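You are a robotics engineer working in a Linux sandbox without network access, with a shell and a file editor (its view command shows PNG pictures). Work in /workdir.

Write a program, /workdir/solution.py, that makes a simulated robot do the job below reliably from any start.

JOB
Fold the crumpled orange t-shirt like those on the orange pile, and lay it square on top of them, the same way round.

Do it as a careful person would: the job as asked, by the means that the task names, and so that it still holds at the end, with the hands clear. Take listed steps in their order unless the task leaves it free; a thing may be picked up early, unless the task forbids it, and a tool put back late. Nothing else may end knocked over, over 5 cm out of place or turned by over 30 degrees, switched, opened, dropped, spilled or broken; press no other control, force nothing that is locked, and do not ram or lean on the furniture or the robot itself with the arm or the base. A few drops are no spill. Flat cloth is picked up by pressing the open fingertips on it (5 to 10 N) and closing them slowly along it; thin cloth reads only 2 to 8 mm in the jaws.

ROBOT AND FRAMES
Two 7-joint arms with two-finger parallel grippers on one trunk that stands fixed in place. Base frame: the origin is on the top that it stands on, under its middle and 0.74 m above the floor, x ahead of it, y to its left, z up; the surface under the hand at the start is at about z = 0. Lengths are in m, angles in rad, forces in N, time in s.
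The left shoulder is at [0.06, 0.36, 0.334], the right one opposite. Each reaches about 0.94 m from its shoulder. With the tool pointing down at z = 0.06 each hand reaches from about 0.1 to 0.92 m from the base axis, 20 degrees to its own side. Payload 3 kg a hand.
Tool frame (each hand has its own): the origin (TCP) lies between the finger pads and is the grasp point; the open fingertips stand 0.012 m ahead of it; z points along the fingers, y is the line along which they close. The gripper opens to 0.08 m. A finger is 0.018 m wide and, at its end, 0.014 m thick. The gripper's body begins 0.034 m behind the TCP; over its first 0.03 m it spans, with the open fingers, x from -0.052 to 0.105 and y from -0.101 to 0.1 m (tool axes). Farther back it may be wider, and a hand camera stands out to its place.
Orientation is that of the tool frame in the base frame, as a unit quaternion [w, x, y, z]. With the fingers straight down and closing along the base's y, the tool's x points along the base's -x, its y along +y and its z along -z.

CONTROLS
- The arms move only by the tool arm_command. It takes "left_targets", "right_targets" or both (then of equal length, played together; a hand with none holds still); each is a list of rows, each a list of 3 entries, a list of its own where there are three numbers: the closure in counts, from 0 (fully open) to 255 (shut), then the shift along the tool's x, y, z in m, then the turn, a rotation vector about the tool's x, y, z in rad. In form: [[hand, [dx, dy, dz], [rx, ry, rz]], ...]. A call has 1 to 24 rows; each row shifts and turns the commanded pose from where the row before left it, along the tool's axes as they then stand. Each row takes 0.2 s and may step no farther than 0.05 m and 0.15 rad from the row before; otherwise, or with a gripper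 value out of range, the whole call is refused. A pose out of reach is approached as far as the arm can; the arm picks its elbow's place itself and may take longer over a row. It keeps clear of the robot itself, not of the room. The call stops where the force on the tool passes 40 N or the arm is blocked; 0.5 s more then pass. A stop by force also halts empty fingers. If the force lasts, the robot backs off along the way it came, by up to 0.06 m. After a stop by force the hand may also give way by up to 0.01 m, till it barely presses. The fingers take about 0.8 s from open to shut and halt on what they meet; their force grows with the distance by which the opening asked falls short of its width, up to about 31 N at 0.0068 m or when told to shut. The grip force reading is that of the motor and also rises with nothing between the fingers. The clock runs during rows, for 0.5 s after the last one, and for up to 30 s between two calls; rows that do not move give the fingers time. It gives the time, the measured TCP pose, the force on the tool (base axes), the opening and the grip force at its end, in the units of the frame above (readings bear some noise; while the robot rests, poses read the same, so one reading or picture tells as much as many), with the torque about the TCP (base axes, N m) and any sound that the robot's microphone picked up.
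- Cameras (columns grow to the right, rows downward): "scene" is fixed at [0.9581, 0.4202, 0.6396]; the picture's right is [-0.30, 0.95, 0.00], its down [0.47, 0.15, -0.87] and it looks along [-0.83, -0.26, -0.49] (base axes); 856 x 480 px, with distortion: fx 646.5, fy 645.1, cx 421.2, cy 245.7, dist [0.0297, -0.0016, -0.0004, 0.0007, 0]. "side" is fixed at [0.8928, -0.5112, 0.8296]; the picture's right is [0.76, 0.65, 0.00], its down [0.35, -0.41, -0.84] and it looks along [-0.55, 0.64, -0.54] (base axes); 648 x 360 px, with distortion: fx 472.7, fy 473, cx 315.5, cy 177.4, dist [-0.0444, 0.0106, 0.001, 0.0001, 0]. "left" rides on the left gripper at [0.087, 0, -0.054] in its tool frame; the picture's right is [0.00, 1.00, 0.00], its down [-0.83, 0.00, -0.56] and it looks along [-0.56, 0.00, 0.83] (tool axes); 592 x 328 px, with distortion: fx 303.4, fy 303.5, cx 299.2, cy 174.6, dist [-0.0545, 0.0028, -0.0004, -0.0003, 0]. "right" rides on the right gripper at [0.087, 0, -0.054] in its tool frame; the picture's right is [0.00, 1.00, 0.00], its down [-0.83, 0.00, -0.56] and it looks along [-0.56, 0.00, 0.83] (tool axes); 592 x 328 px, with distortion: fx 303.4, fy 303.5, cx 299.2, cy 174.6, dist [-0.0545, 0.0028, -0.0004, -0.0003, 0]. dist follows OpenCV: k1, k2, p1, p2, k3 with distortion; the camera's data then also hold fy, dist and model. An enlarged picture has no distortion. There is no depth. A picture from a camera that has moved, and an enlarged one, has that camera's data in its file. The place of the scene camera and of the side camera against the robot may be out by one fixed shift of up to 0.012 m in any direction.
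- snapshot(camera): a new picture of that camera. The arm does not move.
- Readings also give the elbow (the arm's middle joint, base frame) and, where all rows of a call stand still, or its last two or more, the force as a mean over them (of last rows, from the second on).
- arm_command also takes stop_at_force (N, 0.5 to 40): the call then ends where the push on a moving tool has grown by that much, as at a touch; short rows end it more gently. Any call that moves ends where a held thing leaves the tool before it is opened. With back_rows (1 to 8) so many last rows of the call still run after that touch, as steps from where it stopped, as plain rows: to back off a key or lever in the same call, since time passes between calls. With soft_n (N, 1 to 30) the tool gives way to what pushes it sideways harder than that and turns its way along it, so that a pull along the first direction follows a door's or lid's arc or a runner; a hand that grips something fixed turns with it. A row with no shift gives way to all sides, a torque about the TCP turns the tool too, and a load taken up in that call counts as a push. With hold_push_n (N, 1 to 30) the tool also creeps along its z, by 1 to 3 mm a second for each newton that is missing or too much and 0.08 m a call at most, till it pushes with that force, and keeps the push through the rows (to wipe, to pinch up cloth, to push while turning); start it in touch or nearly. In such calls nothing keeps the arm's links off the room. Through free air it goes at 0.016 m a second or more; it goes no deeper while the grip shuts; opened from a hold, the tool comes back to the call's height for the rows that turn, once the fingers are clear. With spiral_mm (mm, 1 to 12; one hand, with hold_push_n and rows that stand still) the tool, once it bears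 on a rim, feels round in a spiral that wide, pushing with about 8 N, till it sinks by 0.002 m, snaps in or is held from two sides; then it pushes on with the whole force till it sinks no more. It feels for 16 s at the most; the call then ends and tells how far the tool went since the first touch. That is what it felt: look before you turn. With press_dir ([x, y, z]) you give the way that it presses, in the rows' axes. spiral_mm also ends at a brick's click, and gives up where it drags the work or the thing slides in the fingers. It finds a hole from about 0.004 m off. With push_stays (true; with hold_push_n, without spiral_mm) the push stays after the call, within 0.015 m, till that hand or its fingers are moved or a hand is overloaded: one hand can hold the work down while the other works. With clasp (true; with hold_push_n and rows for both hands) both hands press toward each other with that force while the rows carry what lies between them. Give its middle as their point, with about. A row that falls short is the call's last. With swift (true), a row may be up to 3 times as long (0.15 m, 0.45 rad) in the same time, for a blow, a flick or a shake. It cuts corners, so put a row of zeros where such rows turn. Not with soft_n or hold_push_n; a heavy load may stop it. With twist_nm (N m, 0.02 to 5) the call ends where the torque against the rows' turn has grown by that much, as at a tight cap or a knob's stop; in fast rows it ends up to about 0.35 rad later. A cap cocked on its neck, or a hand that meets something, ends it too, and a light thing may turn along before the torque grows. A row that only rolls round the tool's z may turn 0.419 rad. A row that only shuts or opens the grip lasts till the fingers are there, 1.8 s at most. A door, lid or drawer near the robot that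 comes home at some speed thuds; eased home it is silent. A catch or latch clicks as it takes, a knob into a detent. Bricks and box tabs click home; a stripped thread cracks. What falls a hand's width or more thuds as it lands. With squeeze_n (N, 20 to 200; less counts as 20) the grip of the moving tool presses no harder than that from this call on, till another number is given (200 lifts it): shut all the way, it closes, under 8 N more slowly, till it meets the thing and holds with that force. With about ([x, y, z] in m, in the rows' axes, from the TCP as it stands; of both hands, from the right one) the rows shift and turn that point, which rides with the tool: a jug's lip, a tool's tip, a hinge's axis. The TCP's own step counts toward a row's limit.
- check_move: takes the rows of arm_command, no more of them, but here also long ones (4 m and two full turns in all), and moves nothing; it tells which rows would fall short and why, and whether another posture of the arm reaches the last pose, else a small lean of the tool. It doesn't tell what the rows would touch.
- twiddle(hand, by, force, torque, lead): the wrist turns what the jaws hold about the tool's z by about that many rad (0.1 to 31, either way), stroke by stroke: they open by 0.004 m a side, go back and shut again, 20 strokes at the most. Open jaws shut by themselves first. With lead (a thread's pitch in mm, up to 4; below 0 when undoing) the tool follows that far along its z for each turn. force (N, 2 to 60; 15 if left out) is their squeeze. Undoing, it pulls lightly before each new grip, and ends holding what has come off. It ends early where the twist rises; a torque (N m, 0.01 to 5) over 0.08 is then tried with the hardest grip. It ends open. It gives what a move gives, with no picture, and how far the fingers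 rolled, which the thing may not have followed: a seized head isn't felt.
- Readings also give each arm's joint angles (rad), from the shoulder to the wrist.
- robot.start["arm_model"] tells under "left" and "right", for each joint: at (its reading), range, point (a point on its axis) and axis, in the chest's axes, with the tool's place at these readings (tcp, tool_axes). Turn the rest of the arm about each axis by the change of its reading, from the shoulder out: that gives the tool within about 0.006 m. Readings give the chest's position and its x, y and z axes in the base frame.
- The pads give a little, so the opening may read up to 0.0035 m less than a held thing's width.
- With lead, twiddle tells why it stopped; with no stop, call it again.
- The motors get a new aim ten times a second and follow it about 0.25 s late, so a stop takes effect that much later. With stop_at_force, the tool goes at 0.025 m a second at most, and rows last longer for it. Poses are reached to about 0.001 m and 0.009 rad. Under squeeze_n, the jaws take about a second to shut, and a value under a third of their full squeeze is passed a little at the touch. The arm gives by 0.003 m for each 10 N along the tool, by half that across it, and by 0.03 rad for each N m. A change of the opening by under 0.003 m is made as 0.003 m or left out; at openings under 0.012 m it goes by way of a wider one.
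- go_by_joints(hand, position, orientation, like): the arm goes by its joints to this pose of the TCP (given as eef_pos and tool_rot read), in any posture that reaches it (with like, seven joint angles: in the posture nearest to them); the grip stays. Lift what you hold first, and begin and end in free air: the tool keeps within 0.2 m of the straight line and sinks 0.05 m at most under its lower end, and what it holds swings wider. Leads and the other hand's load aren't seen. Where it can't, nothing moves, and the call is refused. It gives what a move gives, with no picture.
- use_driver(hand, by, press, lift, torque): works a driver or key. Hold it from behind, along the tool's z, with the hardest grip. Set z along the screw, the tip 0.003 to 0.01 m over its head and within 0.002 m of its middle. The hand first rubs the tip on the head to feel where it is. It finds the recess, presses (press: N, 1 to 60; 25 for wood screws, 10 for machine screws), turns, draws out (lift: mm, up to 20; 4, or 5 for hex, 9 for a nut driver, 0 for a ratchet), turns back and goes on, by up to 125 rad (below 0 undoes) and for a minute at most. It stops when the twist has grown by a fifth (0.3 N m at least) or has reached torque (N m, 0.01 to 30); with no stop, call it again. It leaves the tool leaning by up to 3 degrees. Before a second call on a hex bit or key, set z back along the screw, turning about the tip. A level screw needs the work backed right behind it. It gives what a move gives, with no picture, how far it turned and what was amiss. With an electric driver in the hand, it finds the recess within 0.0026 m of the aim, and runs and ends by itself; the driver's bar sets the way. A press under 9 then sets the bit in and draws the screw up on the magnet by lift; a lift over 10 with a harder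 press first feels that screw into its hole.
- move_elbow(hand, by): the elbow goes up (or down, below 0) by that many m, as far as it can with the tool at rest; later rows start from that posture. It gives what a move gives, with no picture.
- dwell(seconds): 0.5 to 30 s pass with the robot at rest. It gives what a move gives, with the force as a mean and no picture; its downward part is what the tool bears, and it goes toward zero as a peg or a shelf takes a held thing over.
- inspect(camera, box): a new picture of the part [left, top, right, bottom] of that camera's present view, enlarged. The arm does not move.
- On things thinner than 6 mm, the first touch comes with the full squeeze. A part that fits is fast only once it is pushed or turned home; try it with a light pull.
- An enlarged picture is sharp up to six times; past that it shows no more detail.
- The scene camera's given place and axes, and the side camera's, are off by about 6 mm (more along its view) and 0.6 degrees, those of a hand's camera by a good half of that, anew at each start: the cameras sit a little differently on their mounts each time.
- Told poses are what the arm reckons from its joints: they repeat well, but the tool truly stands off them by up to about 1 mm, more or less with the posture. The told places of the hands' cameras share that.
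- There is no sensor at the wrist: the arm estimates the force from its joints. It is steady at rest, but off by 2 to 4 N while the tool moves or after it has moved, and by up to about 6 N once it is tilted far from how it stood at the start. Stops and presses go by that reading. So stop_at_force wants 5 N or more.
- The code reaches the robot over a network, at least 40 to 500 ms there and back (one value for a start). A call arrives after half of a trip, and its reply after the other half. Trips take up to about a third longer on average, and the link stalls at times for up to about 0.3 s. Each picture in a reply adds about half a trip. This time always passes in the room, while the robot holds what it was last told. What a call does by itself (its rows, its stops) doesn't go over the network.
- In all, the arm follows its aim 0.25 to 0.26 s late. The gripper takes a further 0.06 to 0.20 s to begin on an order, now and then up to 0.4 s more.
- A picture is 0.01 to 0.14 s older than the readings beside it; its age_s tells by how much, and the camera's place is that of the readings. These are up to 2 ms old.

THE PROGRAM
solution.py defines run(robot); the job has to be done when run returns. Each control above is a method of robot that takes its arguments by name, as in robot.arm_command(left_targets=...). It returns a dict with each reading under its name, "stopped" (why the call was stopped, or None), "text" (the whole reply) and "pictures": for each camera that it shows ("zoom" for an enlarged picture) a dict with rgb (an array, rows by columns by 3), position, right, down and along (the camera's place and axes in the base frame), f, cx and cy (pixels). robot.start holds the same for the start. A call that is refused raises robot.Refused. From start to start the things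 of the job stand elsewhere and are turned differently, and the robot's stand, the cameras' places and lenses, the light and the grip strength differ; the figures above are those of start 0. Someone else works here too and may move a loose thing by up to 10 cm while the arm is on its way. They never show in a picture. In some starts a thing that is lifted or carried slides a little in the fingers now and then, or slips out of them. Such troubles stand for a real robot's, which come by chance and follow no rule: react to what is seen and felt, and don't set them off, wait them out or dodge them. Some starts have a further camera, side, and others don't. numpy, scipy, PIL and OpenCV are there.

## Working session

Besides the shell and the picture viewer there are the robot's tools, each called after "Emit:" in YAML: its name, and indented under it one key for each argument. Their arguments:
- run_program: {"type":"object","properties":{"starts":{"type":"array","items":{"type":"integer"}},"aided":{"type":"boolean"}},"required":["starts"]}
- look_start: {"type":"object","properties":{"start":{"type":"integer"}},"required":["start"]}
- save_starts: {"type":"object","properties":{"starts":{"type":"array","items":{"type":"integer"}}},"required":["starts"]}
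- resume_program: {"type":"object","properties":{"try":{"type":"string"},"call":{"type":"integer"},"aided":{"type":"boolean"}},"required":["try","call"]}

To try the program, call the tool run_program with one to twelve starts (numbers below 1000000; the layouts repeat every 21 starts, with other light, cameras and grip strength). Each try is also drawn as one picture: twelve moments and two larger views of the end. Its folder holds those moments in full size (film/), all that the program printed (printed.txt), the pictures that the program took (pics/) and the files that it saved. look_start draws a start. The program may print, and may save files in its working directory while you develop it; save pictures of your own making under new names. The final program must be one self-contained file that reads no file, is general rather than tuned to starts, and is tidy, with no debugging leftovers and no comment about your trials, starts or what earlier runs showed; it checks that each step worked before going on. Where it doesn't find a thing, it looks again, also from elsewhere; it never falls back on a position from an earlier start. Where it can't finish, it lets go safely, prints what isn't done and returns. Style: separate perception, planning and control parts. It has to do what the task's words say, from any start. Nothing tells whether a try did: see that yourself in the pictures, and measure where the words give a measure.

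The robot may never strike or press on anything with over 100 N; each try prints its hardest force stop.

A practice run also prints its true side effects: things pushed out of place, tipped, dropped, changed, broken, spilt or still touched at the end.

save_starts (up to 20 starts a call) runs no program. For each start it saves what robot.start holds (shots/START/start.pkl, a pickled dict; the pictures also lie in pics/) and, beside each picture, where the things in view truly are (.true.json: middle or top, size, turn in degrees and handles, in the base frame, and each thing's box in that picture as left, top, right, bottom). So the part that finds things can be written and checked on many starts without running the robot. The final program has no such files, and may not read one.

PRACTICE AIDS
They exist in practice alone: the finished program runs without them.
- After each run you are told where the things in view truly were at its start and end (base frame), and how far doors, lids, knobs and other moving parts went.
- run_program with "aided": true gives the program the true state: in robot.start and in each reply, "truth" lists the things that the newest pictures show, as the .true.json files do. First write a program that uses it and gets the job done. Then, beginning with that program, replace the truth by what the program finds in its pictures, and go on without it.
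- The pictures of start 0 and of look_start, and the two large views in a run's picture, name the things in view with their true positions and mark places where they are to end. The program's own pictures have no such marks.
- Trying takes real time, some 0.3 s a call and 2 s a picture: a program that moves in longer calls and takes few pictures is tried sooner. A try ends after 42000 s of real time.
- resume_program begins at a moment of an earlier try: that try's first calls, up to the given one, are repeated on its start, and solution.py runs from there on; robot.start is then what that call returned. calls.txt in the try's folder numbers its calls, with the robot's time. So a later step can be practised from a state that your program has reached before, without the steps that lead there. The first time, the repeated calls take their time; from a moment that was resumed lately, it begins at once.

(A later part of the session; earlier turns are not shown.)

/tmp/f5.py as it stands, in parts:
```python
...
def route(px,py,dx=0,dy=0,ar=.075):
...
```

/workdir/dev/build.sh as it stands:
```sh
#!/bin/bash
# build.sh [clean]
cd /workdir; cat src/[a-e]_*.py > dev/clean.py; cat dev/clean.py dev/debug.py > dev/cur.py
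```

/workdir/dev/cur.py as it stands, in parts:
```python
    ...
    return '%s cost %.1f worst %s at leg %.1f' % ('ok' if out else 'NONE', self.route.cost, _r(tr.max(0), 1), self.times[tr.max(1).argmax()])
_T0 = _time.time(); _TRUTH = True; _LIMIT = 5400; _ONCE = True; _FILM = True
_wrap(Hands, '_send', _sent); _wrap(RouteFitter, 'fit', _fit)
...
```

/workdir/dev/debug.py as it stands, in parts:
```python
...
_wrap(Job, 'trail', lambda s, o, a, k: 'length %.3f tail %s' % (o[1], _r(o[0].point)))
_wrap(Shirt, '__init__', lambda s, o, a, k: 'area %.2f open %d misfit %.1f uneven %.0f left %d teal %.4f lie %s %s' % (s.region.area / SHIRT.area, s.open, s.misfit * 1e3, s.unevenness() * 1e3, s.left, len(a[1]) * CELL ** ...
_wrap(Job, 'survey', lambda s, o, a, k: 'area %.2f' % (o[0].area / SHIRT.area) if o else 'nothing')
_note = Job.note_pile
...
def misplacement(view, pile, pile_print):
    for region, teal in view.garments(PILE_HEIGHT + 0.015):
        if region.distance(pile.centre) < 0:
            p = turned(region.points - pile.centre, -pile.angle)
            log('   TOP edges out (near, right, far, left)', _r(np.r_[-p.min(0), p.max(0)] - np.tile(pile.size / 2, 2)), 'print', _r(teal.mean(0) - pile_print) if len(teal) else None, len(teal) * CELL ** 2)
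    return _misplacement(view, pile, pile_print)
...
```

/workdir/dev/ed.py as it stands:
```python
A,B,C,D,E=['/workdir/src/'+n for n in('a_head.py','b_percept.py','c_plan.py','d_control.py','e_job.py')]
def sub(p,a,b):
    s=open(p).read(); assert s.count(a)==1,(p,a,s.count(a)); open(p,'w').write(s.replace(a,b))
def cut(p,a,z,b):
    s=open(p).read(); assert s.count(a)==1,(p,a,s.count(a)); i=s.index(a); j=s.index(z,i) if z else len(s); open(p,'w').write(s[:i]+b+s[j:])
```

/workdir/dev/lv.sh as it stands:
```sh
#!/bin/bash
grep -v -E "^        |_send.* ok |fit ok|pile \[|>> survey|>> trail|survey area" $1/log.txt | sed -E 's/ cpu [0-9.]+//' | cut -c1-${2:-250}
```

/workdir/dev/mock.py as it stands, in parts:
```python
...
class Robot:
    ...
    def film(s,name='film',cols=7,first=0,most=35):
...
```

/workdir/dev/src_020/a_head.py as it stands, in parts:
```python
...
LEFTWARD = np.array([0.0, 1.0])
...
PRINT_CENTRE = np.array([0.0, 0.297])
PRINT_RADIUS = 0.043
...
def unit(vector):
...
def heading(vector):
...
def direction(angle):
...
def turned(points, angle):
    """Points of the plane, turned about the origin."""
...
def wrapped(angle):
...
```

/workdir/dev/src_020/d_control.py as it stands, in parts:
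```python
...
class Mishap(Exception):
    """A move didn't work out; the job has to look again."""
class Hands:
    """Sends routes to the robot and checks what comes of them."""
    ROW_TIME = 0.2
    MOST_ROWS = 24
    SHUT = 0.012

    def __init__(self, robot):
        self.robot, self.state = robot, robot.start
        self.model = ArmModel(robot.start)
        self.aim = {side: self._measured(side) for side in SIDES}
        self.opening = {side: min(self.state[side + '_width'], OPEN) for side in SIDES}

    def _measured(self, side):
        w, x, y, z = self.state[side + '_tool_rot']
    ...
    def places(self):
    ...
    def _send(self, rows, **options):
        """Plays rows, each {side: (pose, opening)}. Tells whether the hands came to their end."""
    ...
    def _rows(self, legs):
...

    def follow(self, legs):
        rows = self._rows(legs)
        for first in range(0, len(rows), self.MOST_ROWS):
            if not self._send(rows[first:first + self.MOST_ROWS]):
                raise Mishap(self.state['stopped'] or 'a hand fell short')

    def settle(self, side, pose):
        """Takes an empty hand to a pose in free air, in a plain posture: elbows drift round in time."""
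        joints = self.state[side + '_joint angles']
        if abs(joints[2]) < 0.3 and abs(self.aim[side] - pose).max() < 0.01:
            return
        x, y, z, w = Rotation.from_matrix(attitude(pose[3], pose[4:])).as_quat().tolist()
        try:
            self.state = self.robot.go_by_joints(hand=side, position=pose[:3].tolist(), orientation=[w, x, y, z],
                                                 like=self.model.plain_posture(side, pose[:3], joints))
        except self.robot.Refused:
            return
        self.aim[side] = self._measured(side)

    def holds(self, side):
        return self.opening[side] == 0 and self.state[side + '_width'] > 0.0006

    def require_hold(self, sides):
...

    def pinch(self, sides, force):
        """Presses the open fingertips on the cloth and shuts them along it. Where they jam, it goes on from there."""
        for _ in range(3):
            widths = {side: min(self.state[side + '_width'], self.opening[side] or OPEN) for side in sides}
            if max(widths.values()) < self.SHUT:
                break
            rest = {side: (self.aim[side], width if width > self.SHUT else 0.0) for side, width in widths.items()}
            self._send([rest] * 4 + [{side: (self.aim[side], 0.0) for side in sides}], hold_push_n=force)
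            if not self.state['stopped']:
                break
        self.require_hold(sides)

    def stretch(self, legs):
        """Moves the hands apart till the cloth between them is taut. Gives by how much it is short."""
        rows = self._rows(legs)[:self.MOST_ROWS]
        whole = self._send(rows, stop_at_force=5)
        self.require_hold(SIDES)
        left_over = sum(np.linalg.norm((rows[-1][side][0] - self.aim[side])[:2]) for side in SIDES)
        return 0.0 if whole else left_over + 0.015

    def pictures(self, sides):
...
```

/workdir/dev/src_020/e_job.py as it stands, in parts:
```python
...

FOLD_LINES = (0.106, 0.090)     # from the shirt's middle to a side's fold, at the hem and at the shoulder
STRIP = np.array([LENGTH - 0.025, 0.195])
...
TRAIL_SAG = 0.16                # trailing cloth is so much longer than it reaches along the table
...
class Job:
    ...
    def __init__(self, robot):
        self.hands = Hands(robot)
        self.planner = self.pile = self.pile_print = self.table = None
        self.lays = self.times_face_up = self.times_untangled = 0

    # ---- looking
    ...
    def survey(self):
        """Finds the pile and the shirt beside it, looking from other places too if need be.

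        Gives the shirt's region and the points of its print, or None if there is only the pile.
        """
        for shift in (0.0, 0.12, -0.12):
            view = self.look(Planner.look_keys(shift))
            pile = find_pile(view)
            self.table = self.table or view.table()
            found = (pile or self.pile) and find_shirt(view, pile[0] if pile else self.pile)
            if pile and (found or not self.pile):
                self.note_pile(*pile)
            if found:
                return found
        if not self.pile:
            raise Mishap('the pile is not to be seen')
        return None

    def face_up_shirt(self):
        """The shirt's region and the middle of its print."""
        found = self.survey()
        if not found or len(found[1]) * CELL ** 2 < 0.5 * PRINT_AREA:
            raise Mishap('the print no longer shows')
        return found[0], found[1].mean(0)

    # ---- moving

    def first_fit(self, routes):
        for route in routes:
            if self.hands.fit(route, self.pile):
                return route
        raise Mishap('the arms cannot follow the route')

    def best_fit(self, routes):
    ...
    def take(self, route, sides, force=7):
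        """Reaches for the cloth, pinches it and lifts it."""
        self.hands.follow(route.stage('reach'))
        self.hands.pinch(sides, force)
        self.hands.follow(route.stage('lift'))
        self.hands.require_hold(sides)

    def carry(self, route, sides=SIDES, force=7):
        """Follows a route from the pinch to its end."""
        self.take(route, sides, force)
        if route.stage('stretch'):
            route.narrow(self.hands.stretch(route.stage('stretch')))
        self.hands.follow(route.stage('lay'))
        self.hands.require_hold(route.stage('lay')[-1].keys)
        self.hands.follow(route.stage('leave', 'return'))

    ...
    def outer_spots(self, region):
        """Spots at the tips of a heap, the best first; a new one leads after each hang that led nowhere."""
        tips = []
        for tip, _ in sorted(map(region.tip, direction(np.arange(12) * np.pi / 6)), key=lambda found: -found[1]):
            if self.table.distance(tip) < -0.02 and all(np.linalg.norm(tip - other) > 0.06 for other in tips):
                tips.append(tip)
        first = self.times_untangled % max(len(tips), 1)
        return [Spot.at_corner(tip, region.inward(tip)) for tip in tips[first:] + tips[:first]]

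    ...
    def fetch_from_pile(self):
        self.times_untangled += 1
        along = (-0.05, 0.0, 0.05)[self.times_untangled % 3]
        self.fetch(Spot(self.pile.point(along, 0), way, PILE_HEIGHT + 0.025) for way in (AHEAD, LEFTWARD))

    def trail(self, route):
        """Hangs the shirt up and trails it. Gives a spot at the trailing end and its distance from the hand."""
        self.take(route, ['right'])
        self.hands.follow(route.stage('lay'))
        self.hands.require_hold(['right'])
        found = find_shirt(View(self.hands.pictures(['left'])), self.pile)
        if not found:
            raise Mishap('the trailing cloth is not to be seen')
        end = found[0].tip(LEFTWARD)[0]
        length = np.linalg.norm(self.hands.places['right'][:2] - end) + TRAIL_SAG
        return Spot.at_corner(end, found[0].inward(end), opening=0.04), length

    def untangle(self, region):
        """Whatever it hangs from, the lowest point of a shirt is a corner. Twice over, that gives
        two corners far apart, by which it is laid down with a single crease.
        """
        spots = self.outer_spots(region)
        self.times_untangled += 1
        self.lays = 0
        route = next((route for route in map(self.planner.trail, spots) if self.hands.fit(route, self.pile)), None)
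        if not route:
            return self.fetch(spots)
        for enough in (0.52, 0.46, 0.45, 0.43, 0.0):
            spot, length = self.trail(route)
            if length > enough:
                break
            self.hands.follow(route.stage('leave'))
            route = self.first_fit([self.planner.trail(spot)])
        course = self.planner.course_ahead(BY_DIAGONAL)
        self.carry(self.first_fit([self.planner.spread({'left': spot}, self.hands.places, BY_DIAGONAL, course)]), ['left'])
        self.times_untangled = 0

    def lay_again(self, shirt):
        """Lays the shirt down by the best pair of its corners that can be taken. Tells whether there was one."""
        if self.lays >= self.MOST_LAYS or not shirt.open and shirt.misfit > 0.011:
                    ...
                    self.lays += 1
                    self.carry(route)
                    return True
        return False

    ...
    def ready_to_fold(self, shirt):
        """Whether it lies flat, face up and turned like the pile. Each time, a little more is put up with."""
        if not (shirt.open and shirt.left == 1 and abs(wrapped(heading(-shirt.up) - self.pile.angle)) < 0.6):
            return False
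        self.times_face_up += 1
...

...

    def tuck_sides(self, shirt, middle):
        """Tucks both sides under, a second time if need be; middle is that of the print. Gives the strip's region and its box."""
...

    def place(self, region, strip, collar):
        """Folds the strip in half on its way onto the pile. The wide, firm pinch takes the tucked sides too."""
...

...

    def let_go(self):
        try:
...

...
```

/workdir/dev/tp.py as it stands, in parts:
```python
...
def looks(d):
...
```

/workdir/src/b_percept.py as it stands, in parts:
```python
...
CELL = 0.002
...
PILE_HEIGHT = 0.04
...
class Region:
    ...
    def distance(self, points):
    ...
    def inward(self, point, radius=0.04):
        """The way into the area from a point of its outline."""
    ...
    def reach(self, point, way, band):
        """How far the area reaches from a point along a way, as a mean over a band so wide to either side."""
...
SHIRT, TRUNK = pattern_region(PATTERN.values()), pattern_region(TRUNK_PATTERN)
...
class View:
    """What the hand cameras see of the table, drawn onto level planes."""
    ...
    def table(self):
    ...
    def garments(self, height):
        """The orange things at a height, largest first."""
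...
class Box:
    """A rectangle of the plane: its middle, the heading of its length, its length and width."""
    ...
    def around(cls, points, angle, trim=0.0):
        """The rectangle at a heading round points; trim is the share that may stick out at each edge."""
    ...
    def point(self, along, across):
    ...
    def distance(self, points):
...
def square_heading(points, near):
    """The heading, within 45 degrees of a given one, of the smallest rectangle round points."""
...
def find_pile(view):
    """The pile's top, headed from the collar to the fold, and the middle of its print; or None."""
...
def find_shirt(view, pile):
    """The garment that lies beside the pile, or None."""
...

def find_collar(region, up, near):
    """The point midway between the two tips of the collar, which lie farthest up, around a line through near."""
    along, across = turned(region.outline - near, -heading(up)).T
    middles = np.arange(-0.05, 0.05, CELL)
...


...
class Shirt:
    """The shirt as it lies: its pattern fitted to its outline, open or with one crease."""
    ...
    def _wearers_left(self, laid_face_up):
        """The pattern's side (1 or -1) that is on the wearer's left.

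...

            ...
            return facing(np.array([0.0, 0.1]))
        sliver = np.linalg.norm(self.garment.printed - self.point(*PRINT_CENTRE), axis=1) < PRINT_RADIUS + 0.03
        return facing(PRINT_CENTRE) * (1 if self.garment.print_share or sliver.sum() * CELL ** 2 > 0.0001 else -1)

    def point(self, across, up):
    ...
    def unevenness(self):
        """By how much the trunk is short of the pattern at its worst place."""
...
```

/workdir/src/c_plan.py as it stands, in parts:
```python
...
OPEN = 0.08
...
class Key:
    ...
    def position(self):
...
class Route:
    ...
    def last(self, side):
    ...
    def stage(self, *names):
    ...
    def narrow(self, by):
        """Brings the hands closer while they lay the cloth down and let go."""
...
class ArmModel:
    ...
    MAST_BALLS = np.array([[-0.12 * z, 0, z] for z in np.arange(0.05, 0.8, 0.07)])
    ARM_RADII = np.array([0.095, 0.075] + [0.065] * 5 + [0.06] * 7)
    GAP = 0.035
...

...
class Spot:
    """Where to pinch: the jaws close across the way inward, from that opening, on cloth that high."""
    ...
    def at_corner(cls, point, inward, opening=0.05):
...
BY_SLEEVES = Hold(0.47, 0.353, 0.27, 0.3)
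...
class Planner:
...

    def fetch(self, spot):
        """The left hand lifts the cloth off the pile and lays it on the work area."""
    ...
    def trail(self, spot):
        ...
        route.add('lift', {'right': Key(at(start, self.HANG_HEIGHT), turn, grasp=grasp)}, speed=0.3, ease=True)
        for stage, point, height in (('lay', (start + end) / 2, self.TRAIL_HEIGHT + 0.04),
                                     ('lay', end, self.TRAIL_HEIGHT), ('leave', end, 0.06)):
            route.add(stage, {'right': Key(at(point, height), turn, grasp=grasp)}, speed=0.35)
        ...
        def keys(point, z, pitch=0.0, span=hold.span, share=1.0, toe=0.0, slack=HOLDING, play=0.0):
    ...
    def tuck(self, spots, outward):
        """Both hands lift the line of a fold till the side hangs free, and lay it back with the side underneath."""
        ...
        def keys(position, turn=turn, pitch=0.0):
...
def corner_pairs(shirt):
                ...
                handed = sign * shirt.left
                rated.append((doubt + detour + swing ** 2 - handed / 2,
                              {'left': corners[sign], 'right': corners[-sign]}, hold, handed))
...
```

```bash
cd /workdir; PYTHONPATH=dev python3 - <<'EOF'
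from ed import *
sub(C,"doubt + detour + swing ** 2 - handed / 2,","doubt + detour + swing ** 2 - 1.5 * handed,")
sub(C,"[0.095, 0.075] + [0.065] * 5 + [0.06] * 7","[0.095, 0.075] + [0.065] * 5 + [0.06] * 5 + [0.067] * 2")
# ---- control
sub(D,"    SHUT = 0.012\n","    SHUT, TWO_LAYERS, EMPTY = 0.012, 0.0029, 0.0006     # what the jaws read\n")
cut(D,'''    def follow(self, legs):''','''    def settle(''','''    def follow(self, legs):
        """Where a hand lags and so ends a call, both go on from there."""
        rows, lags = self._rows(legs), 0
        while rows:
            sent = rows[:self.MOST_ROWS]
            if self._send(sent):
                rows = rows[len(sent):]
                continue
            lags += 1
            gaps = [max(np.linalg.norm((pose - self.aim[side]) * [1, 1, 1, 0.1, 0.1, 0.1])
                        for side, (pose, _) in row.items()) for row in sent]
            if self.state['stopped'] or lags > 3 or min(gaps) > 0.05:
                raise Mishap(self.state['stopped'] or 'a hand fell short')
            rows = rows[np.argmin(gaps) + 1:] or rows[-1:]

''')
sub(D,"self.state[side + '_width'] > 0.0006","self.state[side + '_width'] > self.EMPTY")
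cut(D,'''    def pinch(self, sides, force):''','''    def stretch(''','''    def _shut(self, sides, force):
        """Presses the open fingertips on the cloth and shuts them along it. Where they jam, it goes on from there."""
        for _ in range(3):
            widths = {side: min(self.state[side + '_width'], self.opening[side] or OPEN) for side in sides}
            if max(widths.values()) < self.SHUT:
                break
            rest = {side: (self.aim[side], width if width > self.SHUT else 0.0) for side, width in widths.items()}
            self._send([rest] * 4 + [{side: (self.aim[side], 0.0) for side in sides}], hold_push_n=force)
            if not self.state['stopped']:
                break

    def pinch(self, sides, force):
        """Pinches up the cloth. A hand that misses the lower of its two layers tries once more, wider and harder."""
        starts = {side: (self.aim[side], min(self.opening[side] + 0.015, OPEN)) for side in sides}
        self._shut(sides, force)
        thin = [side for side in sides if self.state[side + '_width'] < self.TWO_LAYERS]
        if thin:
            self._send([{side: (self.aim[side] + [0, 0, 0.003, 0, 0, 0], 0.03) for side in thin}] * 3
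                       + [{side: (starts[side][0] + [0, 0, height, 0, 0, 0], starts[side][1]) for side in thin}
                          for height in (0.015, 0.025, 0.025, 0.025, 0.012, 0.0)])
            self._shut(thin, 10)
        self.require_hold(sides)

''')
# ---- job
sub(E,"FOLD_LINES = (0.106, 0.090) ","FOLD_LINES = (0.098, 0.101) ")
sub(E,"        self.lays = self.times_face_up = self.times_untangled = 0\n","""        self.lays = self.times_face_up = self.times_fetched = 0
        self.last_held, self.laid_by_sleeves = [], False
""")
sub(E,"        Gives the shirt's region and the points of its print, or None if there is only the pile.","        Gives the shirt, or None if there is only the pile.")
cut(E,'''        """The shirt's region and the middle of its print."""''','''    # ---- moving''','''        garment = self.survey()
        if not garment or garment.print_share < 0.5:
            raise Mishap('the print no longer shows')
        return garment

''')
sub(E,"""        self.hands.follow(route.stage('reach'))
""","""        self.hands.follow(route.stage('reach'))
        self.last_held = [self.hands.places[side][:2] for side in sides]
""")
sub(E,"""        self.hands.require_hold(route.stage('lay')[-1].keys)
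""","""        self.last_held = [key.position[:2] for key in route.stage('lay')[-1].keys.values()]
        self.hands.require_hold(route.stage('lay')[-1].keys)
""")
cut(E,'''        """Spots at the tips of a heap''','''    def fetch(self''','''        """Spots at the tips of a heap, the best first. Those that have just been held, to no avail, come last."""
        tips = []
        for tip, _ in sorted(map(region.tip, direction(np.arange(12) * np.pi / 6)), key=lambda found: -found[1]):
            if self.table.distance(tip) < -0.02 and all(np.linalg.norm(tip - other) > 0.06 for other in tips):
                tips.append(tip)
        tips.sort(key=lambda tip: any(np.linalg.norm(tip - point) < 0.09 for point in self.last_held))
        return [Spot.at_corner(tip, region.inward(tip)) for tip in tips]

''')
sub(E,"""        self.times_untangled += 1
        along = (-0.05, 0.0, 0.05)[self.times_untangled % 3]""","""        self.times_fetched += 1
        along = (-0.05, 0.0, 0.05)[self.times_fetched % 3]""")
cut(E,"        found = find_shirt(View(self.hands.pictures(['left']))",'''    def untangle(''','''        garment = find_shirt(View(self.hands.pictures(['left'])), self.pile)
        if not garment:
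            raise Mishap('the trailing cloth is not to be seen')
        end = garment.tip(LEFTWARD)[0]
        length = np.linalg.norm(self.hands.places['right'][:2] - end) + TRAIL_SAG
        return Spot.at_corner(end, garment.inward(end), opening=0.04), length

''')
sub(E,"""        self.times_untangled += 1
        self.lays = 0""","        self.lays = 0")
sub(E,"        self.times_untangled = 0\n","")
sub(E,"""                    self.carry(route)
                    return True""","""                    self.carry(route)
                    self.laid_by_sleeves = hold is BY_SLEEVES
                    return True""")
cut(E,"    def tuck_sides(self","    def place(self",'''    def tuck_sides(self, shirt):
        """Tucks both sides under, a second time if need be. Gives the strip, its box and its collar."""
        garment, across = shirt.garment, turned(shirt.up, np.pi / 2)
        collar, hem = find_collar(garment, shirt.up), shirt.point(0, 0.1)
        hem = hem + across * (garment.reach(hem, across, 0.03) - garment.reach(hem, -across, 0.03)) / 2
        up = unit(collar - hem)
        for outward in turned(up, np.array([np.pi / 2, -np.pi / 2])):
            for _ in range(2):
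                self.tuck(garment, collar, up, outward)
                garment = self.face_up_shirt()
                collar = find_collar(garment, up)
                if ((garment.outline - collar) @ outward).max() < max(FOLD_LINES) + 0.03:
                    break
        box = Box.around(garment.points, square_heading(garment.points, heading(up)), trim=0.03)
        if (abs(box.size - STRIP) > [0.045, 0.025]).any() or box.distance(garment.outline).max() > 0.025:
            raise Mishap(f'with its sides tucked under, the shirt measures {box.size[0]:.3f} by {box.size[1]:.3f} m')
        return garment, box, collar

''')
cut(E,"        found = self.survey()\n        if not found:\n            self.fetch_from_pile()","    def let_go",'''        garment, laid_by_sleeves, self.laid_by_sleeves = self.survey(), self.laid_by_sleeves, False
        if not garment:
            self.fetch_from_pile()
            return False
        shirt = Shirt(garment, laid_by_sleeves) if garment.area > 0.45 * SHIRT.area else None
        if shirt and self.ready_to_fold(shirt):
            self.lays = self.MOST_LAYS
            self.place(*self.tuck_sides(shirt))
            return True
        if not (shirt and self.lay_again(shirt)):
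            self.untangle(garment)
        return False

''')
sub(E,"        if not (shirt.open and shirt.left == 1 and abs(wrapped(heading(-shirt.up) - self.pile.angle)) < 0.6):\n            return False",
"        askew = abs(wrapped(heading(-shirt.up) - self.pile.angle))\n        if not (shirt.open and shirt.garment.print_share > 0.5 and askew < 0.6):\n            return False")
sub(B,'''def find_collar(region, up, near):
    """The point midway between the two tips of the collar, which lie farthest up, around a line through near."""
    along, across = turned(region.outline - near, -heading(up)).T''','''def find_collar(garment, up):
    """The point midway between the two tips of the collar, which lie farthest up from the print."""
    near = garment.teal.mean(0)
    along, across = turned(garment.outline - near, -heading(up)).T''')
G='/workdir/dev/debug.py'
sub(G,"(s.region.area / SHIRT.area, s.open, s.misfit * 1e3, s.unevenness() * 1e3, s.left, len(a[1]) * CELL ** 2,","(s.garment.area / SHIRT.area, s.open, s.misfit * 1e3, s.unevenness() * 1e3, s.left, s.garment.print_share,")
sub(G,"teal %.4f","teal %.2f")
sub(G,"(o[0].area / SHIRT.area) if o","(o.area / SHIRT.area) if o")
sub(G,"    for region, teal in view.garments(PILE_HEIGHT + 0.015):\n","    for region in view.garments(PILE_HEIGHT + 0.015):\n        teal = region.teal\n")
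EOF
dev/build.sh; cat > dev/par.py <<'EOF'
import sys; sys.path.insert(0,'/workdir/dev')
from tp import *
for d in sys.argv[1:]:
    pile=None
    for n,pics in looks(d):
        v=View(pics); r=find_pile(v); pile=r[0] if r else pile
        g=find_shirt(v,pile) if pile else None
        if g and g.area>.45*SHIRT.area:
            S=Shirt(g,False); sl=(np.linalg.norm(g.printed-S.point(*PRINT_CENTRE),axis=1)<PRINT_RADIUS+.03).sum()*4e-2
            print(d[-7:],n,'pile',r is not None,'area %.2f open %d share %.2f sliver %.1f cm2 all %.1f left %d / %d'%(g.area/SHIRT.area,S.open,g.print_share,sl,len(g.printed)*4e-2,S.left,S._wearers_left(True)),flush=True)
EOF
(python3 dev/par.py runs/020_start2[1-3] & python3 dev/par.py runs/020_start{24,32,41}; wait) | sort -k1,1 -k2,2n
```

```text
start21 33 pile True area 0.64 open 0 share 0.43 sliver 62.4 cm2 all 62.4 left -1 / 1
start21 44 pile True area 0.70 open 0 share 0.00 sliver 0.0 cm2 all 0.0 left -1 / 1
start21 56 pile True area 0.82 open 1 share 0.98 sliver 106.2 cm2 all 106.2 left 1 / 1
start21 65 pile True area 0.76 open 0 share 0.89 sliver 102.6 cm2 all 102.6 left 1 / 1
start21 74 pile True area 0.54 open 0 share 0.86 sliver 49.3 cm2 all 98.6 left -1 / 1
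start21 76 pile True area 0.54 open 0 share 0.86 sliver 49.4 cm2 all 99.0 left -1 / 1
start21 103 pile True area 0.65 open 0 share 0.88 sliver 101.7 cm2 all 101.7 left -1 / 1
start21 113 pile True area 0.65 open 0 share 0.00 sliver 0.0 cm2 all 0.0 left -1 / 1
start22 38 pile True area 0.58 open 0 share 0.00 sliver 0.0 cm2 all 0.0 left 1 / 1
start22 50 pile True area 0.67 open 0 share 0.00 sliver 0.0 cm2 all 17.6 left -1 / 1
start22 61 pile True area 0.72 open 1 share 0.00 sliver 0.0 cm2 all 0.0 left -1 / -1
start22 72 pile True area 0.83 open 1 share 0.95 sliver 108.3 cm2 all 108.5 left 1 / 1
start22 84 pile True area 0.81 open 1 share 0.94 sliver 106.0 cm2 all 107.9 left 1 / 1
start22 92 pile True area 0.71 open 0 share 0.88 sliver 95.0 cm2 all 104.0 left -1 / -1
start22 101 pile True area 0.49 open 0 share 0.87 sliver 49.8 cm2 all 102.9 left -1 / 1
start24 33 pile True area 0.63 open 0 share 0.53 sliver 70.1 cm2 all 70.1 left -1 / 1
start24 44 pile True area 0.70 open 0 share 0.00 sliver 0.0 cm2 all 0.0 left -1 / 1
start24 77 pile True area 0.49 open 0 share 0.94 sliver 57.1 cm2 all 106.9 left -1 / 1
start32 35 pile True area 0.66 open 0 share 0.00 sliver 0.0 cm2 all 0.0 left 1 / 1
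start32 48 pile True area 0.70 open 0 share 0.00 sliver 0.0 cm2 all 0.0 left -1 / 1
start32 59 pile True area 0.76 open 1 share 0.00 sliver 0.0 cm2 all 0.0 left -1 / -1
start32 98 pile True area 0.65 open 0 share 0.00 sliver 0.0 cm2 all 0.0 left 1 / 1
start32 109 pile True area 0.70 open 0 share 0.00 sliver 0.0 cm2 all 3.4 left -1 / 1
start41 57 pile True area 0.48 open 0 share 0.00 sliver 0.0 cm2 all 0.0 left 1 / 1
start41 84 pile True area 0.65 open 0 share 0.00 sliver 26.4 cm2 all 26.4 left -1 / 1
start41 94 pile True area 0.72 open 0 share 0.00 sliver 0.0 cm2 all 0.0 left -1 / 1
start41 105 pile True area 0.75 open 1 share 0.92 sliver 104.4 cm2 all 104.4 left 1 / 1
start41 113 pile True area 0.66 open 0 share 0.89 sliver 78.0 cm2 all 101.0 left -1 / 1
start41 123 pile True area 0.50 open 0 share 0.95 sliver 55.0 cm2 all 106.8 left -1 / 1
```

```bash
cd /workdir; sed -i 's/axis=1) < PRINT_RADIUS + 0.03$/axis=1) < PRINT_RADIUS + 0.06/' src/b_percept.py; dev/build.sh; cat dev/runlocal.py | head -40; time python3 dev/runlocal.py 2 20 -o /workdir/local/full -k "dict(bendk=.006,layers=1,h=.014)" 2>&1 | tail -20; for s in 2 20; do dev/lv.sh local/full/$s 170 | head -40; done
```

```text
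import sys,os,time,shutil,traceback,contextlib,importlib.util,argparse
os.environ['OMP_NUM_THREADS']=os.environ['OPENBLAS_NUM_THREADS']='1'
sys.path.insert(0,os.path.dirname(os.path.abspath(__file__)))
import mock,pickle,cv2; cv2.setNumThreads(1)
ap=argparse.ArgumentParser(); ap.add_argument('seeds',nargs='+',type=int); ap.add_argument('-f',default='/workdir/dev/cur.py'); ap.add_argument('-k',default='{}'); ap.add_argument('-o',default='/workdir/local'); a=ap.parse_args()
src=open(a.f).read()
def one(seed):
    out=f'{a.o}/{seed}'; shutil.rmtree(out,ignore_errors=True); os.makedirs(out+'/pics'); os.chdir(out); t=time.time()
    r=mock.Robot(seed,out,**eval(a.k)); ns={'__name__':'solution'}; err=''
    with open('printed.txt','w',buffering=1) as f, contextlib.redirect_stdout(f):
        try: exec(compile(src,a.f,'exec'),ns); ns['run'](r)
        except Exception: err=traceback.format_exc()[-600:]; print(err)
    r.wait(1); r.frames.append(r.overview()); r.film(); open('warn.txt','w').write('\n'.join(r.warn)); pickle.dump((r.c.x,r.frames),open('end.pkl','wb'))
    last=open('printed.txt').read().strip().split('\n')[-1][:100]
    print(seed,'sim %.0fs busy %.0fs real %.0fs'%(r.t,getattr(r,'busy',0),time.time()-t),r.verdict(),'warn',len(r.warn),'|',last,err,flush=True)
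if len(a.seeds)==1: one(a.seeds[0])
else:
    import multiprocessing as mp
    with mp.Pool(2) as p: list(p.imap_unordered(one,a.seeds))
2 sim 83s busy 73s real 70s {'ok': False, 'edges': [386, -1237, 307, -1298], 'neck': [323, -1252], 'top': 1.178, 'zmax': -5.251} warn 0 | RuntimeError: shirt lost or time up tate = self.robot.arm_command(**targets, **options)
                 ~~~~~~~~~~~~~~~~~~~~~~^^^^^^^^^^^^^^^^^^^^^^
  File "/workdir/dev/mock.py", line 173, in arm_command
    s.begin(); stopped=None; short=False; F0={k:s.H[k]['F'].copy() for k in rows}
    ~~~~~~~^^
  File "/workdir/dev/mock.py", line 162, in begin
    if s.c.x[:,2].max()<-.3 or np.ptp(s.c.x[:,:3],axis=0).max()<.08 or s.t>400: raise RuntimeError('shirt lost or time up')
                                                                                ^^^^^^^^^^^^^^^^^^^^^^^^^^^^^^^^^^^^^^^^^^^
RuntimeError: shirt lost or time up

20 sim 240s busy 240s real 338s {'ok': False, 'edges': [473, -406, 262, -578], 'neck': [359, -496], 'top': 1.006, 'zmax': -11.492} warn 0 | RuntimeError: shirt lost or time up tate = self.robot.arm_command(**targets, **options)
                 ~~~~~~~~~~~~~~~~~~~~~~^^^^^^^^^^^^^^^^^^^^^^
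  File "/workdir/dev/mock.py", line 173, in arm_command
    s.begin(); stopped=None; short=False; F0={k:s.H[k]['F'].copy() for k in rows}
    ~~~~~~~^^
  File "/workdir/dev/mock.py", line 162, in begin
    if s.c.x[:,2].max()<-.3 or np.ptp(s.c.x[:,:3],axis=0).max()<.08 or s.t>400: raise RuntimeError('shirt lost or time up')
                                                                                ^^^^^^^^^^^^^^^^^^^^^^^^^^^^^^^^^^^^^^^^^^^
RuntimeError: shirt lost or time up

>> untangle t=3.3
   trail length 0.478 tail [0.354, -0.107]
   trail length 0.490 tail [0.448, -0.087]
   spread {'left': [0.448, -0.087]} 0.55 [[0.26, 0.0], [0.61, 0.0]]
   stretch short by 0.000
>> untangle t=50.7
   trail length 0.348 tail [0.415, -0.231]
   trail length 0.217 tail [0.435, -0.365]
>> untangle t=1.6
   trail length 0.325 tail [0.39, -0.295]
   trail length 0.463 tail [0.379, -0.155]
   spread {'left': [0.379, -0.155]} 0.55 [[0.26, 0.0], [0.6, 0.0]]
   stretch short by 0.000
   __init__ area 0.48 open 0 misfit 5.2 uneven 21 left -1 teal 0.00 lie [0.71, -0.24, 0.23, -0.17, -0.05, 0.08, 0.01, -0.05] [('h', 1, [0.524, -0.242], 30.7), ('h', -1, [
>> lay_again t=49.8
>> untangle t=49.8
   trail length 0.427 tail [0.335, -0.202]
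   trail length 0.492 tail [0.419, -0.125]
   spread {'left': [0.419, -0.125]} 0.55 [[0.26, 0.0], [0.6, 0.0]]
   stretch short by 0.000
>> untangle t=103.9
   trail length 0.331 tail [0.38, -0.288]
   trail length 0.521 tail [0.375, -0.098]
   spread {'left': [0.375, -0.098]} 0.55 [[0.26, 0.0], [0.6, 0.0]]
   stretch short by 0.000
>> untangle t=149.6
   trail length 0.447 tail [0.446, -0.171]
   trail length 0.340 tail [0.433, -0.276]
   trail length 0.408 tail [0.429, -0.208]
   trail length 0.279 tail [0.48, -0.357]
   trail length 0.292 tail [0.429, -0.325]
   spread {'left': [0.429, -0.325]} 0.55 [[0.26, 0.0], [0.6, 0.0]]
   _send 6 rows t=227.6 real=228 SHORT touch {'stop_at_force': 5}
   stretch short by 0.207
>> untangle t=234.8
real	5m39.046s
user	6m37.898s
sys	0m1.723s
```

```bash
cd /workdir; grep -n "w=" local/full/2/log.txt | grep -v "w=0.0[3-8]" | head -8 | cut -c1-120; grep -n "width" dev/mock.py | head; python3 -c "
import cv2,numpy as np
a=cv2.imread('/workdir/local/full/2/film.png'); b=cv2.imread('/workdir/local/full/20/film.png'); print(a.shape,b.shape); w=min(a.shape[1],b.shape[1]); im=np.vstack([a[:,:w],b[:,:w]]); s=min(1,1500/max(im.shape[:2])); cv2.imwrite('/workdir/pics/o.png',cv2.resize(im,None,fx=s,fy=s,interpolation=cv2.INTER_AREA))"; tail -12 local/full/20/log.txt | cut -c1-160
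```

```text
17:        r p=[0.435, 0.13, 0.012] F=[-0.9, -1.4, -1.5] w=0.0100 q=[0.9, 0.7, 0.1, 1.9, -0.1, 0.5, -1.9]
20:        r p=[0.42, 0.12, 0.616] F=[-2.0, -0.5, -1.9] w=0.0100 q=[1.0, 0.3, -0.1, 0.9, 0.0, 1.9, -0.7]
23:        r p=[0.42, -0.4, 0.267] F=[-0.4, -0.2, -1.7] w=0.0100 q=[0.5, -0.6, -0.6, 2.7, -0.4, 1.0, -1.4]
36:        r p=[0.354, -0.106, 0.012] F=[-1.3, -1.2, -1.6] w=0.0040 q=[1.0, 0.4, -0.1, 2.7, 0.6, 0.1, -1.1]
39:        r p=[0.42, 0.12, 0.616] F=[-1.8, 0.1, -2.1] w=0.0040 q=[1.3, 0.3, -0.5, 0.9, 0.2, 1.9, -0.7]
42:        r p=[0.42, -0.4, 0.267] F=[-0.7, -0.9, -3.4] w=0.0040 q=[0.8, -0.8, -0.9, 2.7, -0.7, 1.1, -1.2]
51:        l p=[0.447, -0.088, 0.012] F=[0.8, 0.4, -0.0] w=0.0104 q=[0.9, 0.7, -0.0, 2.0, 0.0, 0.4, -1.4]
54:        l p=[0.321, 0.157, 0.366] F=[2.9, -0.8, -0.4] w=0.0104 q=[0.8, -0.7, -0.1, 2.6, -0.1, 1.2, -0.8]
117:            d[k+'_wrist_force']=d[k+'_mean force']=list(map(float,(h['F']+h['bias']+s.rs.randn(3)*.8).round(1))); d[k+'_width']=round(h['w'],4); d[k+'_gripper_force']=s.strength if h['cw']<h['w']+1e-4<.02 else 0.1
(1150, 1960, 3) (1150, 1960, 3)
        r p=[0.364, -0.2, 0.637] F=[0.5, 2.2, -0.0] w=0.0800 q=[1.2, -0.4, -0.6, 1.5, 0.0, 2.2, 0.7]
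        [{'own_corners': [[0.5400000214576721, -0.09099999815225601, 0.0010000000474974513], [0.5619999766349792, -0.10100000351667404, 0.0010000000474974513], 
>> survey t=233.2
   pile [0.272, 0.526] 0.8 [0.233, 0.206] print [0.333, 0.53]
   survey area 0.03 cpu 17.8
>> untangle t=234.8
   fit ok cost 0.0 worst [0.0, 0.0, 0.0, 0.0, 0.0, 0.0, 0.0, 0.0] at leg 0.5 cpu 0.4
>> trail t=234.8
   _send 13 rows t=239.4 real=326 ok {}
        l p=[0.42, 0.38, 0.58] F=[-0.9, -1.0, 2.9] w=0.0800 q=[-0.1, -0.3, -0.1, 1.8, 0.3, 2.1, -0.1]
        r p=[0.636, 0.007, 0.022] F=[0.9, 2.6, 0.6] w=0.0499 q=[0.6, 0.9, 0.0, 1.6, -0.0, 0.7, -1.9]
        [{'own_corners': [[0.6460000276565552, 0.052000001072883606, -9.416000366210938], [0.6610000133514404, 0.0430000014603138, -9.413000106811523], [0.66200
```

View /workdir/pics/o.png

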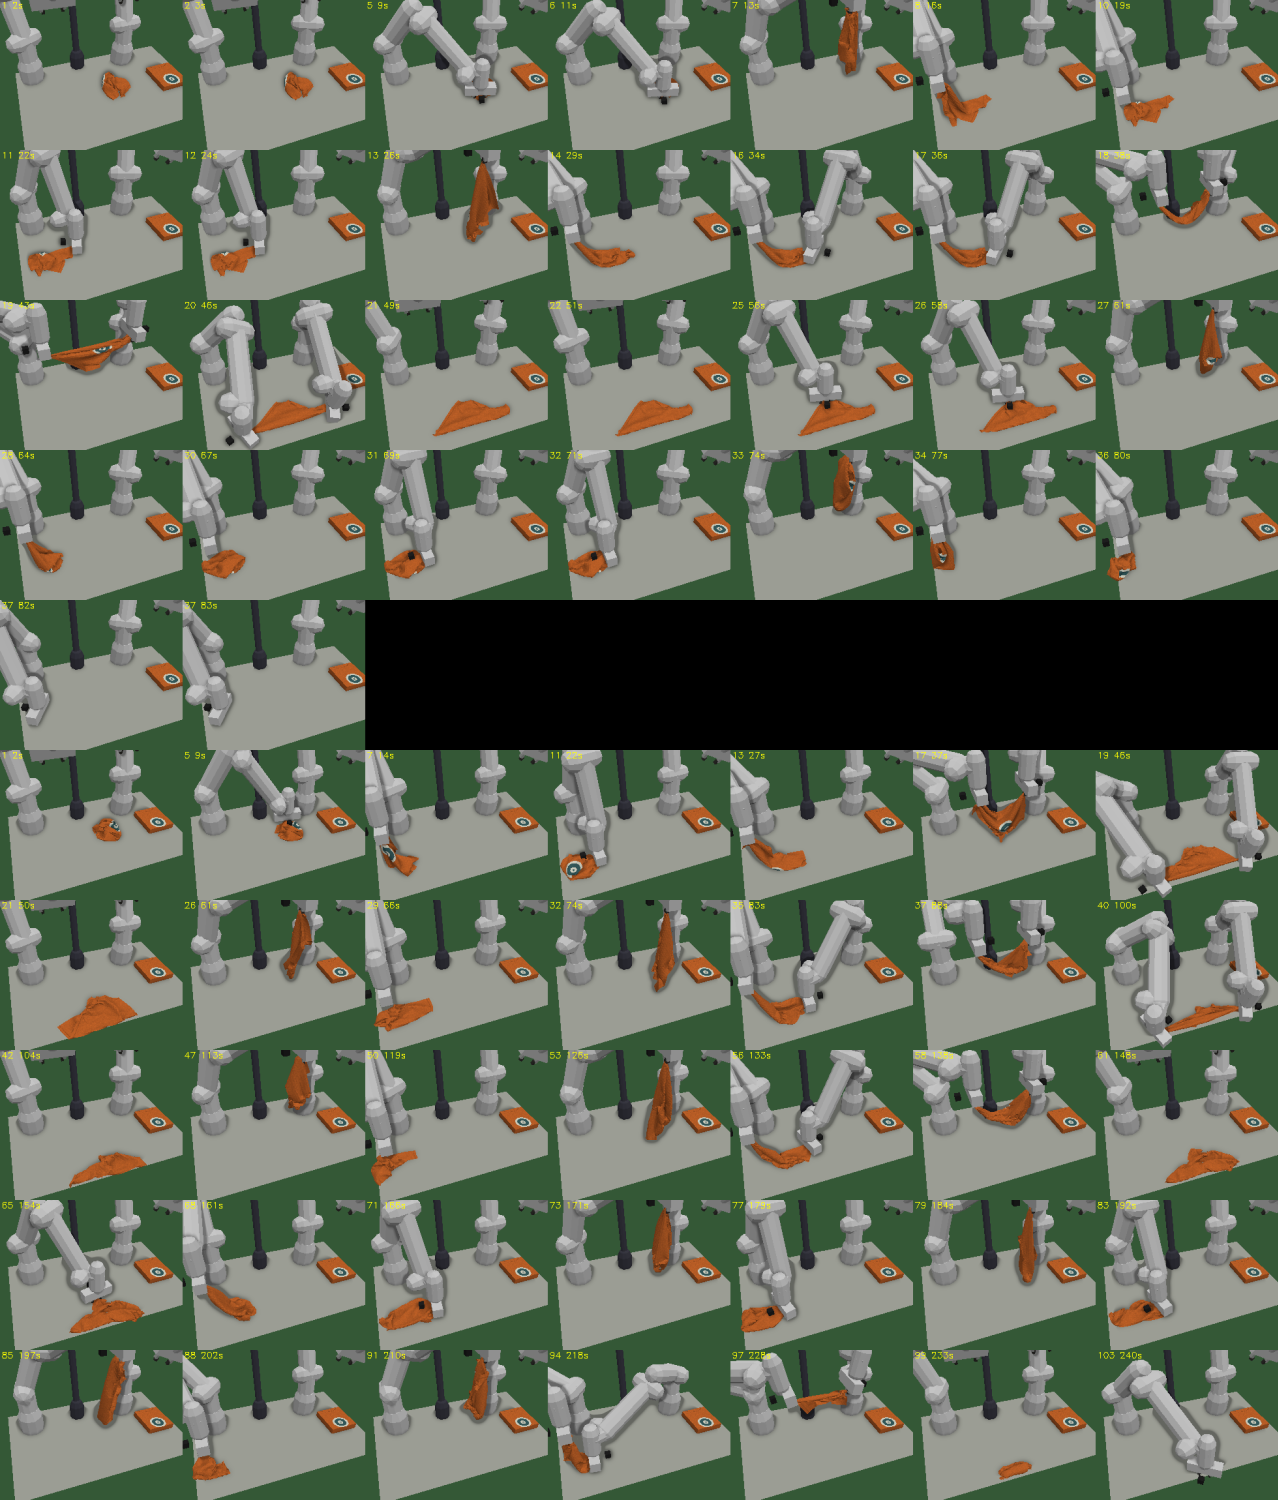

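```bash
cd /workdir; PYTHONPATH=dev python3 - <<'EOF'
from ed import *
sub(E,"""            route.narrow(self.hands.stretch(route.stage('stretch')))
""","""            short = self.hands.stretch(route.stage('stretch'))
            if short > 0.12:
                raise Mishap('the cloth hangs bunched between the hands')
            route.narrow(short)
""")
sub(C,"""        for stage, point, height in (('lay', (start + end) / 2, self.TRAIL_HEIGHT + 0.04),
                                     ('lay', end, self.TRAIL_HEIGHT), ('leave', end, 0.06)):""",
"""        drop = np.array([self.TRAIL_LINE, max(end[1], self.right_edge + 0.11)])
        for stage, point, height in (('lay', (start + end) / 2, self.TRAIL_HEIGHT + 0.04),
                                     ('lay', end, self.TRAIL_HEIGHT), ('leave', drop, 0.06)):""")
EOF
dev/build.sh; time python3 dev/runlocal.py 2 20 -o /workdir/local/flat -k "dict(bendk=.006,layers=1,h=.014,flat=(.42,-.05,2.2,True))" 2>&1 | tail -20; for s in 2 20; do dev/lv.sh local/flat/$s 170 | head -40; done
```

```text
2 sim 94s busy 54s real 64s {'ok': False, 'edges': [18, -35, 17, 16], 'neck': [-100, -8], 'top': 0.0, 'zmax': 0.091} warn 0 | stopped early 
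20 sim 109s busy 64s real 76s {'ok': False, 'edges': [20, -21, 9, 29], 'neck': [-102, 18], 'top': 0.0, 'zmax': 0.089} warn 0 | stopped early 
   __init__ area 0.97 open 1 misfit 0.1 uneven 2 left 1 teal 1.18 lie [0.62, 0.1, 2.2, 0.0, 1.0, 0.03, 0.0, 0.0] [('h', 1, [0.516, 0.234], 0.6), ('h', -1, [0.714, -0.044]
>> lay_again t=3.3
   spread {'left': [0.51, 0.213], 'right': [0.693, -0.039]} 0.312 [[0.19, 0.0], [0.69, 0.0]]
   stretch short by 0.000
   __init__ area 0.93 open 1 misfit 0.1 uneven 3 left 1 teal 1.18 lie [0.72, 0.01, 1.59, 0.0, 1.0, 0.03, 0.0, 0.0] [('h', 1, [0.708, 0.174], 0.5), ('h', -1, [0.7, -0.158]
>> tuck_sides t=25.1
>> tuck t=25.1
   tuck middle [0.248, -0.001] up [-1.0, -0.014]
>> tuck t=43.2
   tuck middle [0.247, -0.038] up [-1.0, -0.014]
   tuck_sides strip [0.483, 0.001] -179.4 [0.456, 0.208] out 0.010 widths [[102, 99], [103, 102], [102, 103], [103, 106], [104, 109]]
>> place t=62.9
   onto_pile {'left': [0.482, 0.076], 'right': [0.483, -0.086]} [0.0, 0.03]
   TOP edges out (near, right, far, left) [-0.004, 0.036, 0.025, 0.018] print [0.004, -0.018] 0.0032719999999999997
   check on the pile it sticks out by 0.033 m and its print is off by 0.018 m
zoom failed 'scene'
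zoom failed 'side'
   __init__ area 0.93 open 1 misfit 2.5 uneven 49 left 1 teal 1.18 lie [0.61, 0.1, 2.21, 0.0, 1.0, 0.03, 0.0, 0.0] [('h', 1, [0.514, 0.226], 0.3), ('h', -1, [0.638, -0.04
>> lay_again t=1.6
   spread {'left': [0.197, 0.082], 'right': [0.479, -0.31]} 0.47 [[0.66, 0.0], [0.26, 0.0]]
   stretch short by 0.000
   __init__ area 0.74 open 0 misfit 2.7 uneven -2 left 1 teal 1.14 lie [0.59, -0.0, 1.57, 1.55, 0.35, 0.0, -0.01, 0.02] [('h', 1, [0.592, 0.168], 0.6), ('h', -1, [0.59, -
>> lay_again t=23.1
   spread {'left': [0.577, 0.152], 'right': [0.574, -0.159]} 0.312 [[0.1, 0.0], [0.6, 0.0]]
   stretch short by 0.000
   __init__ area 0.93 open 1 misfit 0.1 uneven 3 left 1 teal 1.18 lie [0.64, -0.01, 1.54, 0.0, 1.0, 0.03, 0.0, 0.0] [('h', 1, [0.612, 0.156], 4.3), ('h', -1, [0.618, -0.1
>> tuck_sides t=45.4
>> tuck t=45.4
   tuck middle [0.166, 0.011] up [-0.999, 0.033]
>> tuck t=62.6
   tuck middle [0.167, -0.029] up [-0.999, 0.033]
   tuck_sides strip [0.4, -0.011] 178.9 [0.451, 0.207] out 0.010 widths [[94, 103], [98, 101], [104, 101], [107, 102], [109, 104]]
>> place t=81.1
   onto_pile {'left': [0.406, 0.064], 'right': [0.403, -0.086]} [0.0, 0.0]
   TOP edges out (near, right, far, left) [-0.003, 0.021, 0.016, 0.034] print [0.002, 0.016] 0.0041519999999999994
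   check on the pile it sticks out by 0.030 m and its print is off by 0.016 m
zoom failed 'scene'
zoom failed 'side'
real	1m16.960s
user	2m9.959s
sys	0m2.828s
```

```bash
cd /workdir; sed -i 's/_LIMIT = 5400/_LIMIT = 6200/' dev/debug.py; dev/build.sh; sed 's/0.012, 0.0029, 0.0006/0.012, 0.02, 0.0006/; s/_LIMIT = 6200/_LIMIT = 10/' dev/cur.py > /tmp/t.py; python3 dev/runlocal.py 3 -f /tmp/t.py -o /workdir/local/flat -k "dict(bendk=.006,layers=1,h=.014,flat=(.42,-.05,2.2,False))" 2>&1 | tail -5; grep -v own_corners local/flat/3/log.txt | cut -c1-130 | sed -n 10,36p; cp dev/cur.py solution.py
```

```text
3 sim 31s busy 20s real 17s {'ok': False, 'edges': [-66, -561, 141, -339], 'neck': [45, -233], 'top': 0.0, 'zmax': 0.037} warn 0 | stopped early 
   spread {'left': [0.513, 0.21], 'right': [0.696, -0.042]} 0.312 [[0.42, 0.22], [0.42, -0.28]] cpu 0.0
   fit ok cost 2.5 worst [0.0, 0.0, 0.2, 0.0, 0.0, 0.0, 0.0, 0.1] at leg 10.0 cpu 1.3
   _send 13 rows t=9.9 real=5 ok {}
        l p=[0.513, 0.21, 0.021] F=[-0.5, -2.4, -1.3] w=0.0499 q=[0.4, 0.5, -0.0, 2.4, -0.1, 0.3, -1.4]
        r p=[0.696, -0.042, 0.021] F=[-1.9, -2.8, -0.4] w=0.0499 q=[0.4, 0.9, 0.1, 1.5, -0.2, 0.7, -2.4]
   _send 5 rows t=12.3 real=6 ok {'hold_push_n': 7}
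        l p=[0.514, 0.211, 0.013] F=[-1.5, -4.4, -0.8] w=0.0052 q=[0.4, 0.5, -0.0, 2.4, -0.1, 0.2, -1.4]
        r p=[0.696, -0.042, 0.013] F=[-3.3, -1.6, 0.7] w=0.0048 q=[0.4, 1.0, 0.1, 1.5, -0.2, 0.7, -2.4]
   _send 9 rows t=15.1 real=8 ok {}
        l p=[0.513, 0.21, 0.018] F=[-1.6, -1.4, -0.9] w=0.0649 q=[0.4, 0.5, -0.0, 2.4, -0.1, 0.3, -1.4]
        r p=[0.696, -0.042, 0.018] F=[-2.4, -2.9, -1.4] w=0.0649 q=[0.4, 0.9, 0.1, 1.5, -0.2, 0.7, -2.4]
   _send 5 rows t=17.7 real=10 ok {'hold_push_n': 10}
        l p=[0.513, 0.211, 0.013] F=[0.3, -1.4, 0.1] w=0.0068 q=[0.4, 0.5, -0.0, 2.4, -0.1, 0.2, -1.4]
        r p=[0.697, -0.042, 0.013] F=[-3.3, -3.6, -1.0] w=0.0056 q=[0.4, 1.0, 0.1, 1.5, -0.2, 0.7, -2.4]
   _send 9 rows t=20.5 real=12 ok {}
        l p=[0.284, 0.1, 0.521] F=[0.5, -1.1, -1.4] w=0.0068 q=[0.3, -0.8, 0.4, 2.2, 0.3, 1.6, 0.5]
        r p=[0.556, 0.1, 0.521] F=[-2.6, -2.9, -1.2] w=0.0056 q=[0.6, 0.4, 0.3, 1.0, -0.1, 1.6, -2.3]
   _send 1 rows t=22.2 real=13 ok {'stop_at_force': 5}
        l p=[0.264, 0.1, 0.522] F=[1.1, -1.9, -1.1] w=0.0068 q=[0.3, -0.8, 0.4, 2.2, 0.3, 1.6, 0.5]
        r p=[0.576, 0.1, 0.521] F=[-3.9, -2.9, -1.0] w=0.0056 q=[0.6, 0.5, 0.3, 0.9, -0.2, 1.7, -2.4]
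   stretch short by 0.000 cpu 1.0
   _send 18 rows t=26.8 real=16 ok {}
        l p=[0.264, -0.28, 0.017] F=[1.2, -3.0, -0.1] w=0.0068 q=[0.7, 1.1, 0.7, 1.5, -0.5, 1.0, 1.8]
        r p=[0.576, -0.28, 0.018] F=[-3.7, -2.5, -1.2] w=0.0056 q=[-0.1, 0.6, 0.2, 2.2, 0.5, 0.6, -3.1]
   _send 12 rows t=30.5 real=17 ok {}
        l p=[0.363, 0.2, 0.636] F=[-0.5, -1.4, -1.8] w=0.0800 q=[-0.1, -0.3, 0.3, 1.6, 0.2, 2.2, 0.3]
        r p=[0.363, -0.199, 0.636] F=[-2.2, -3.1, -0.8] w=0.0800 q=[-0.1, -0.3, 0.4, 1.6, 0.2, 2.2, 0.3]
```

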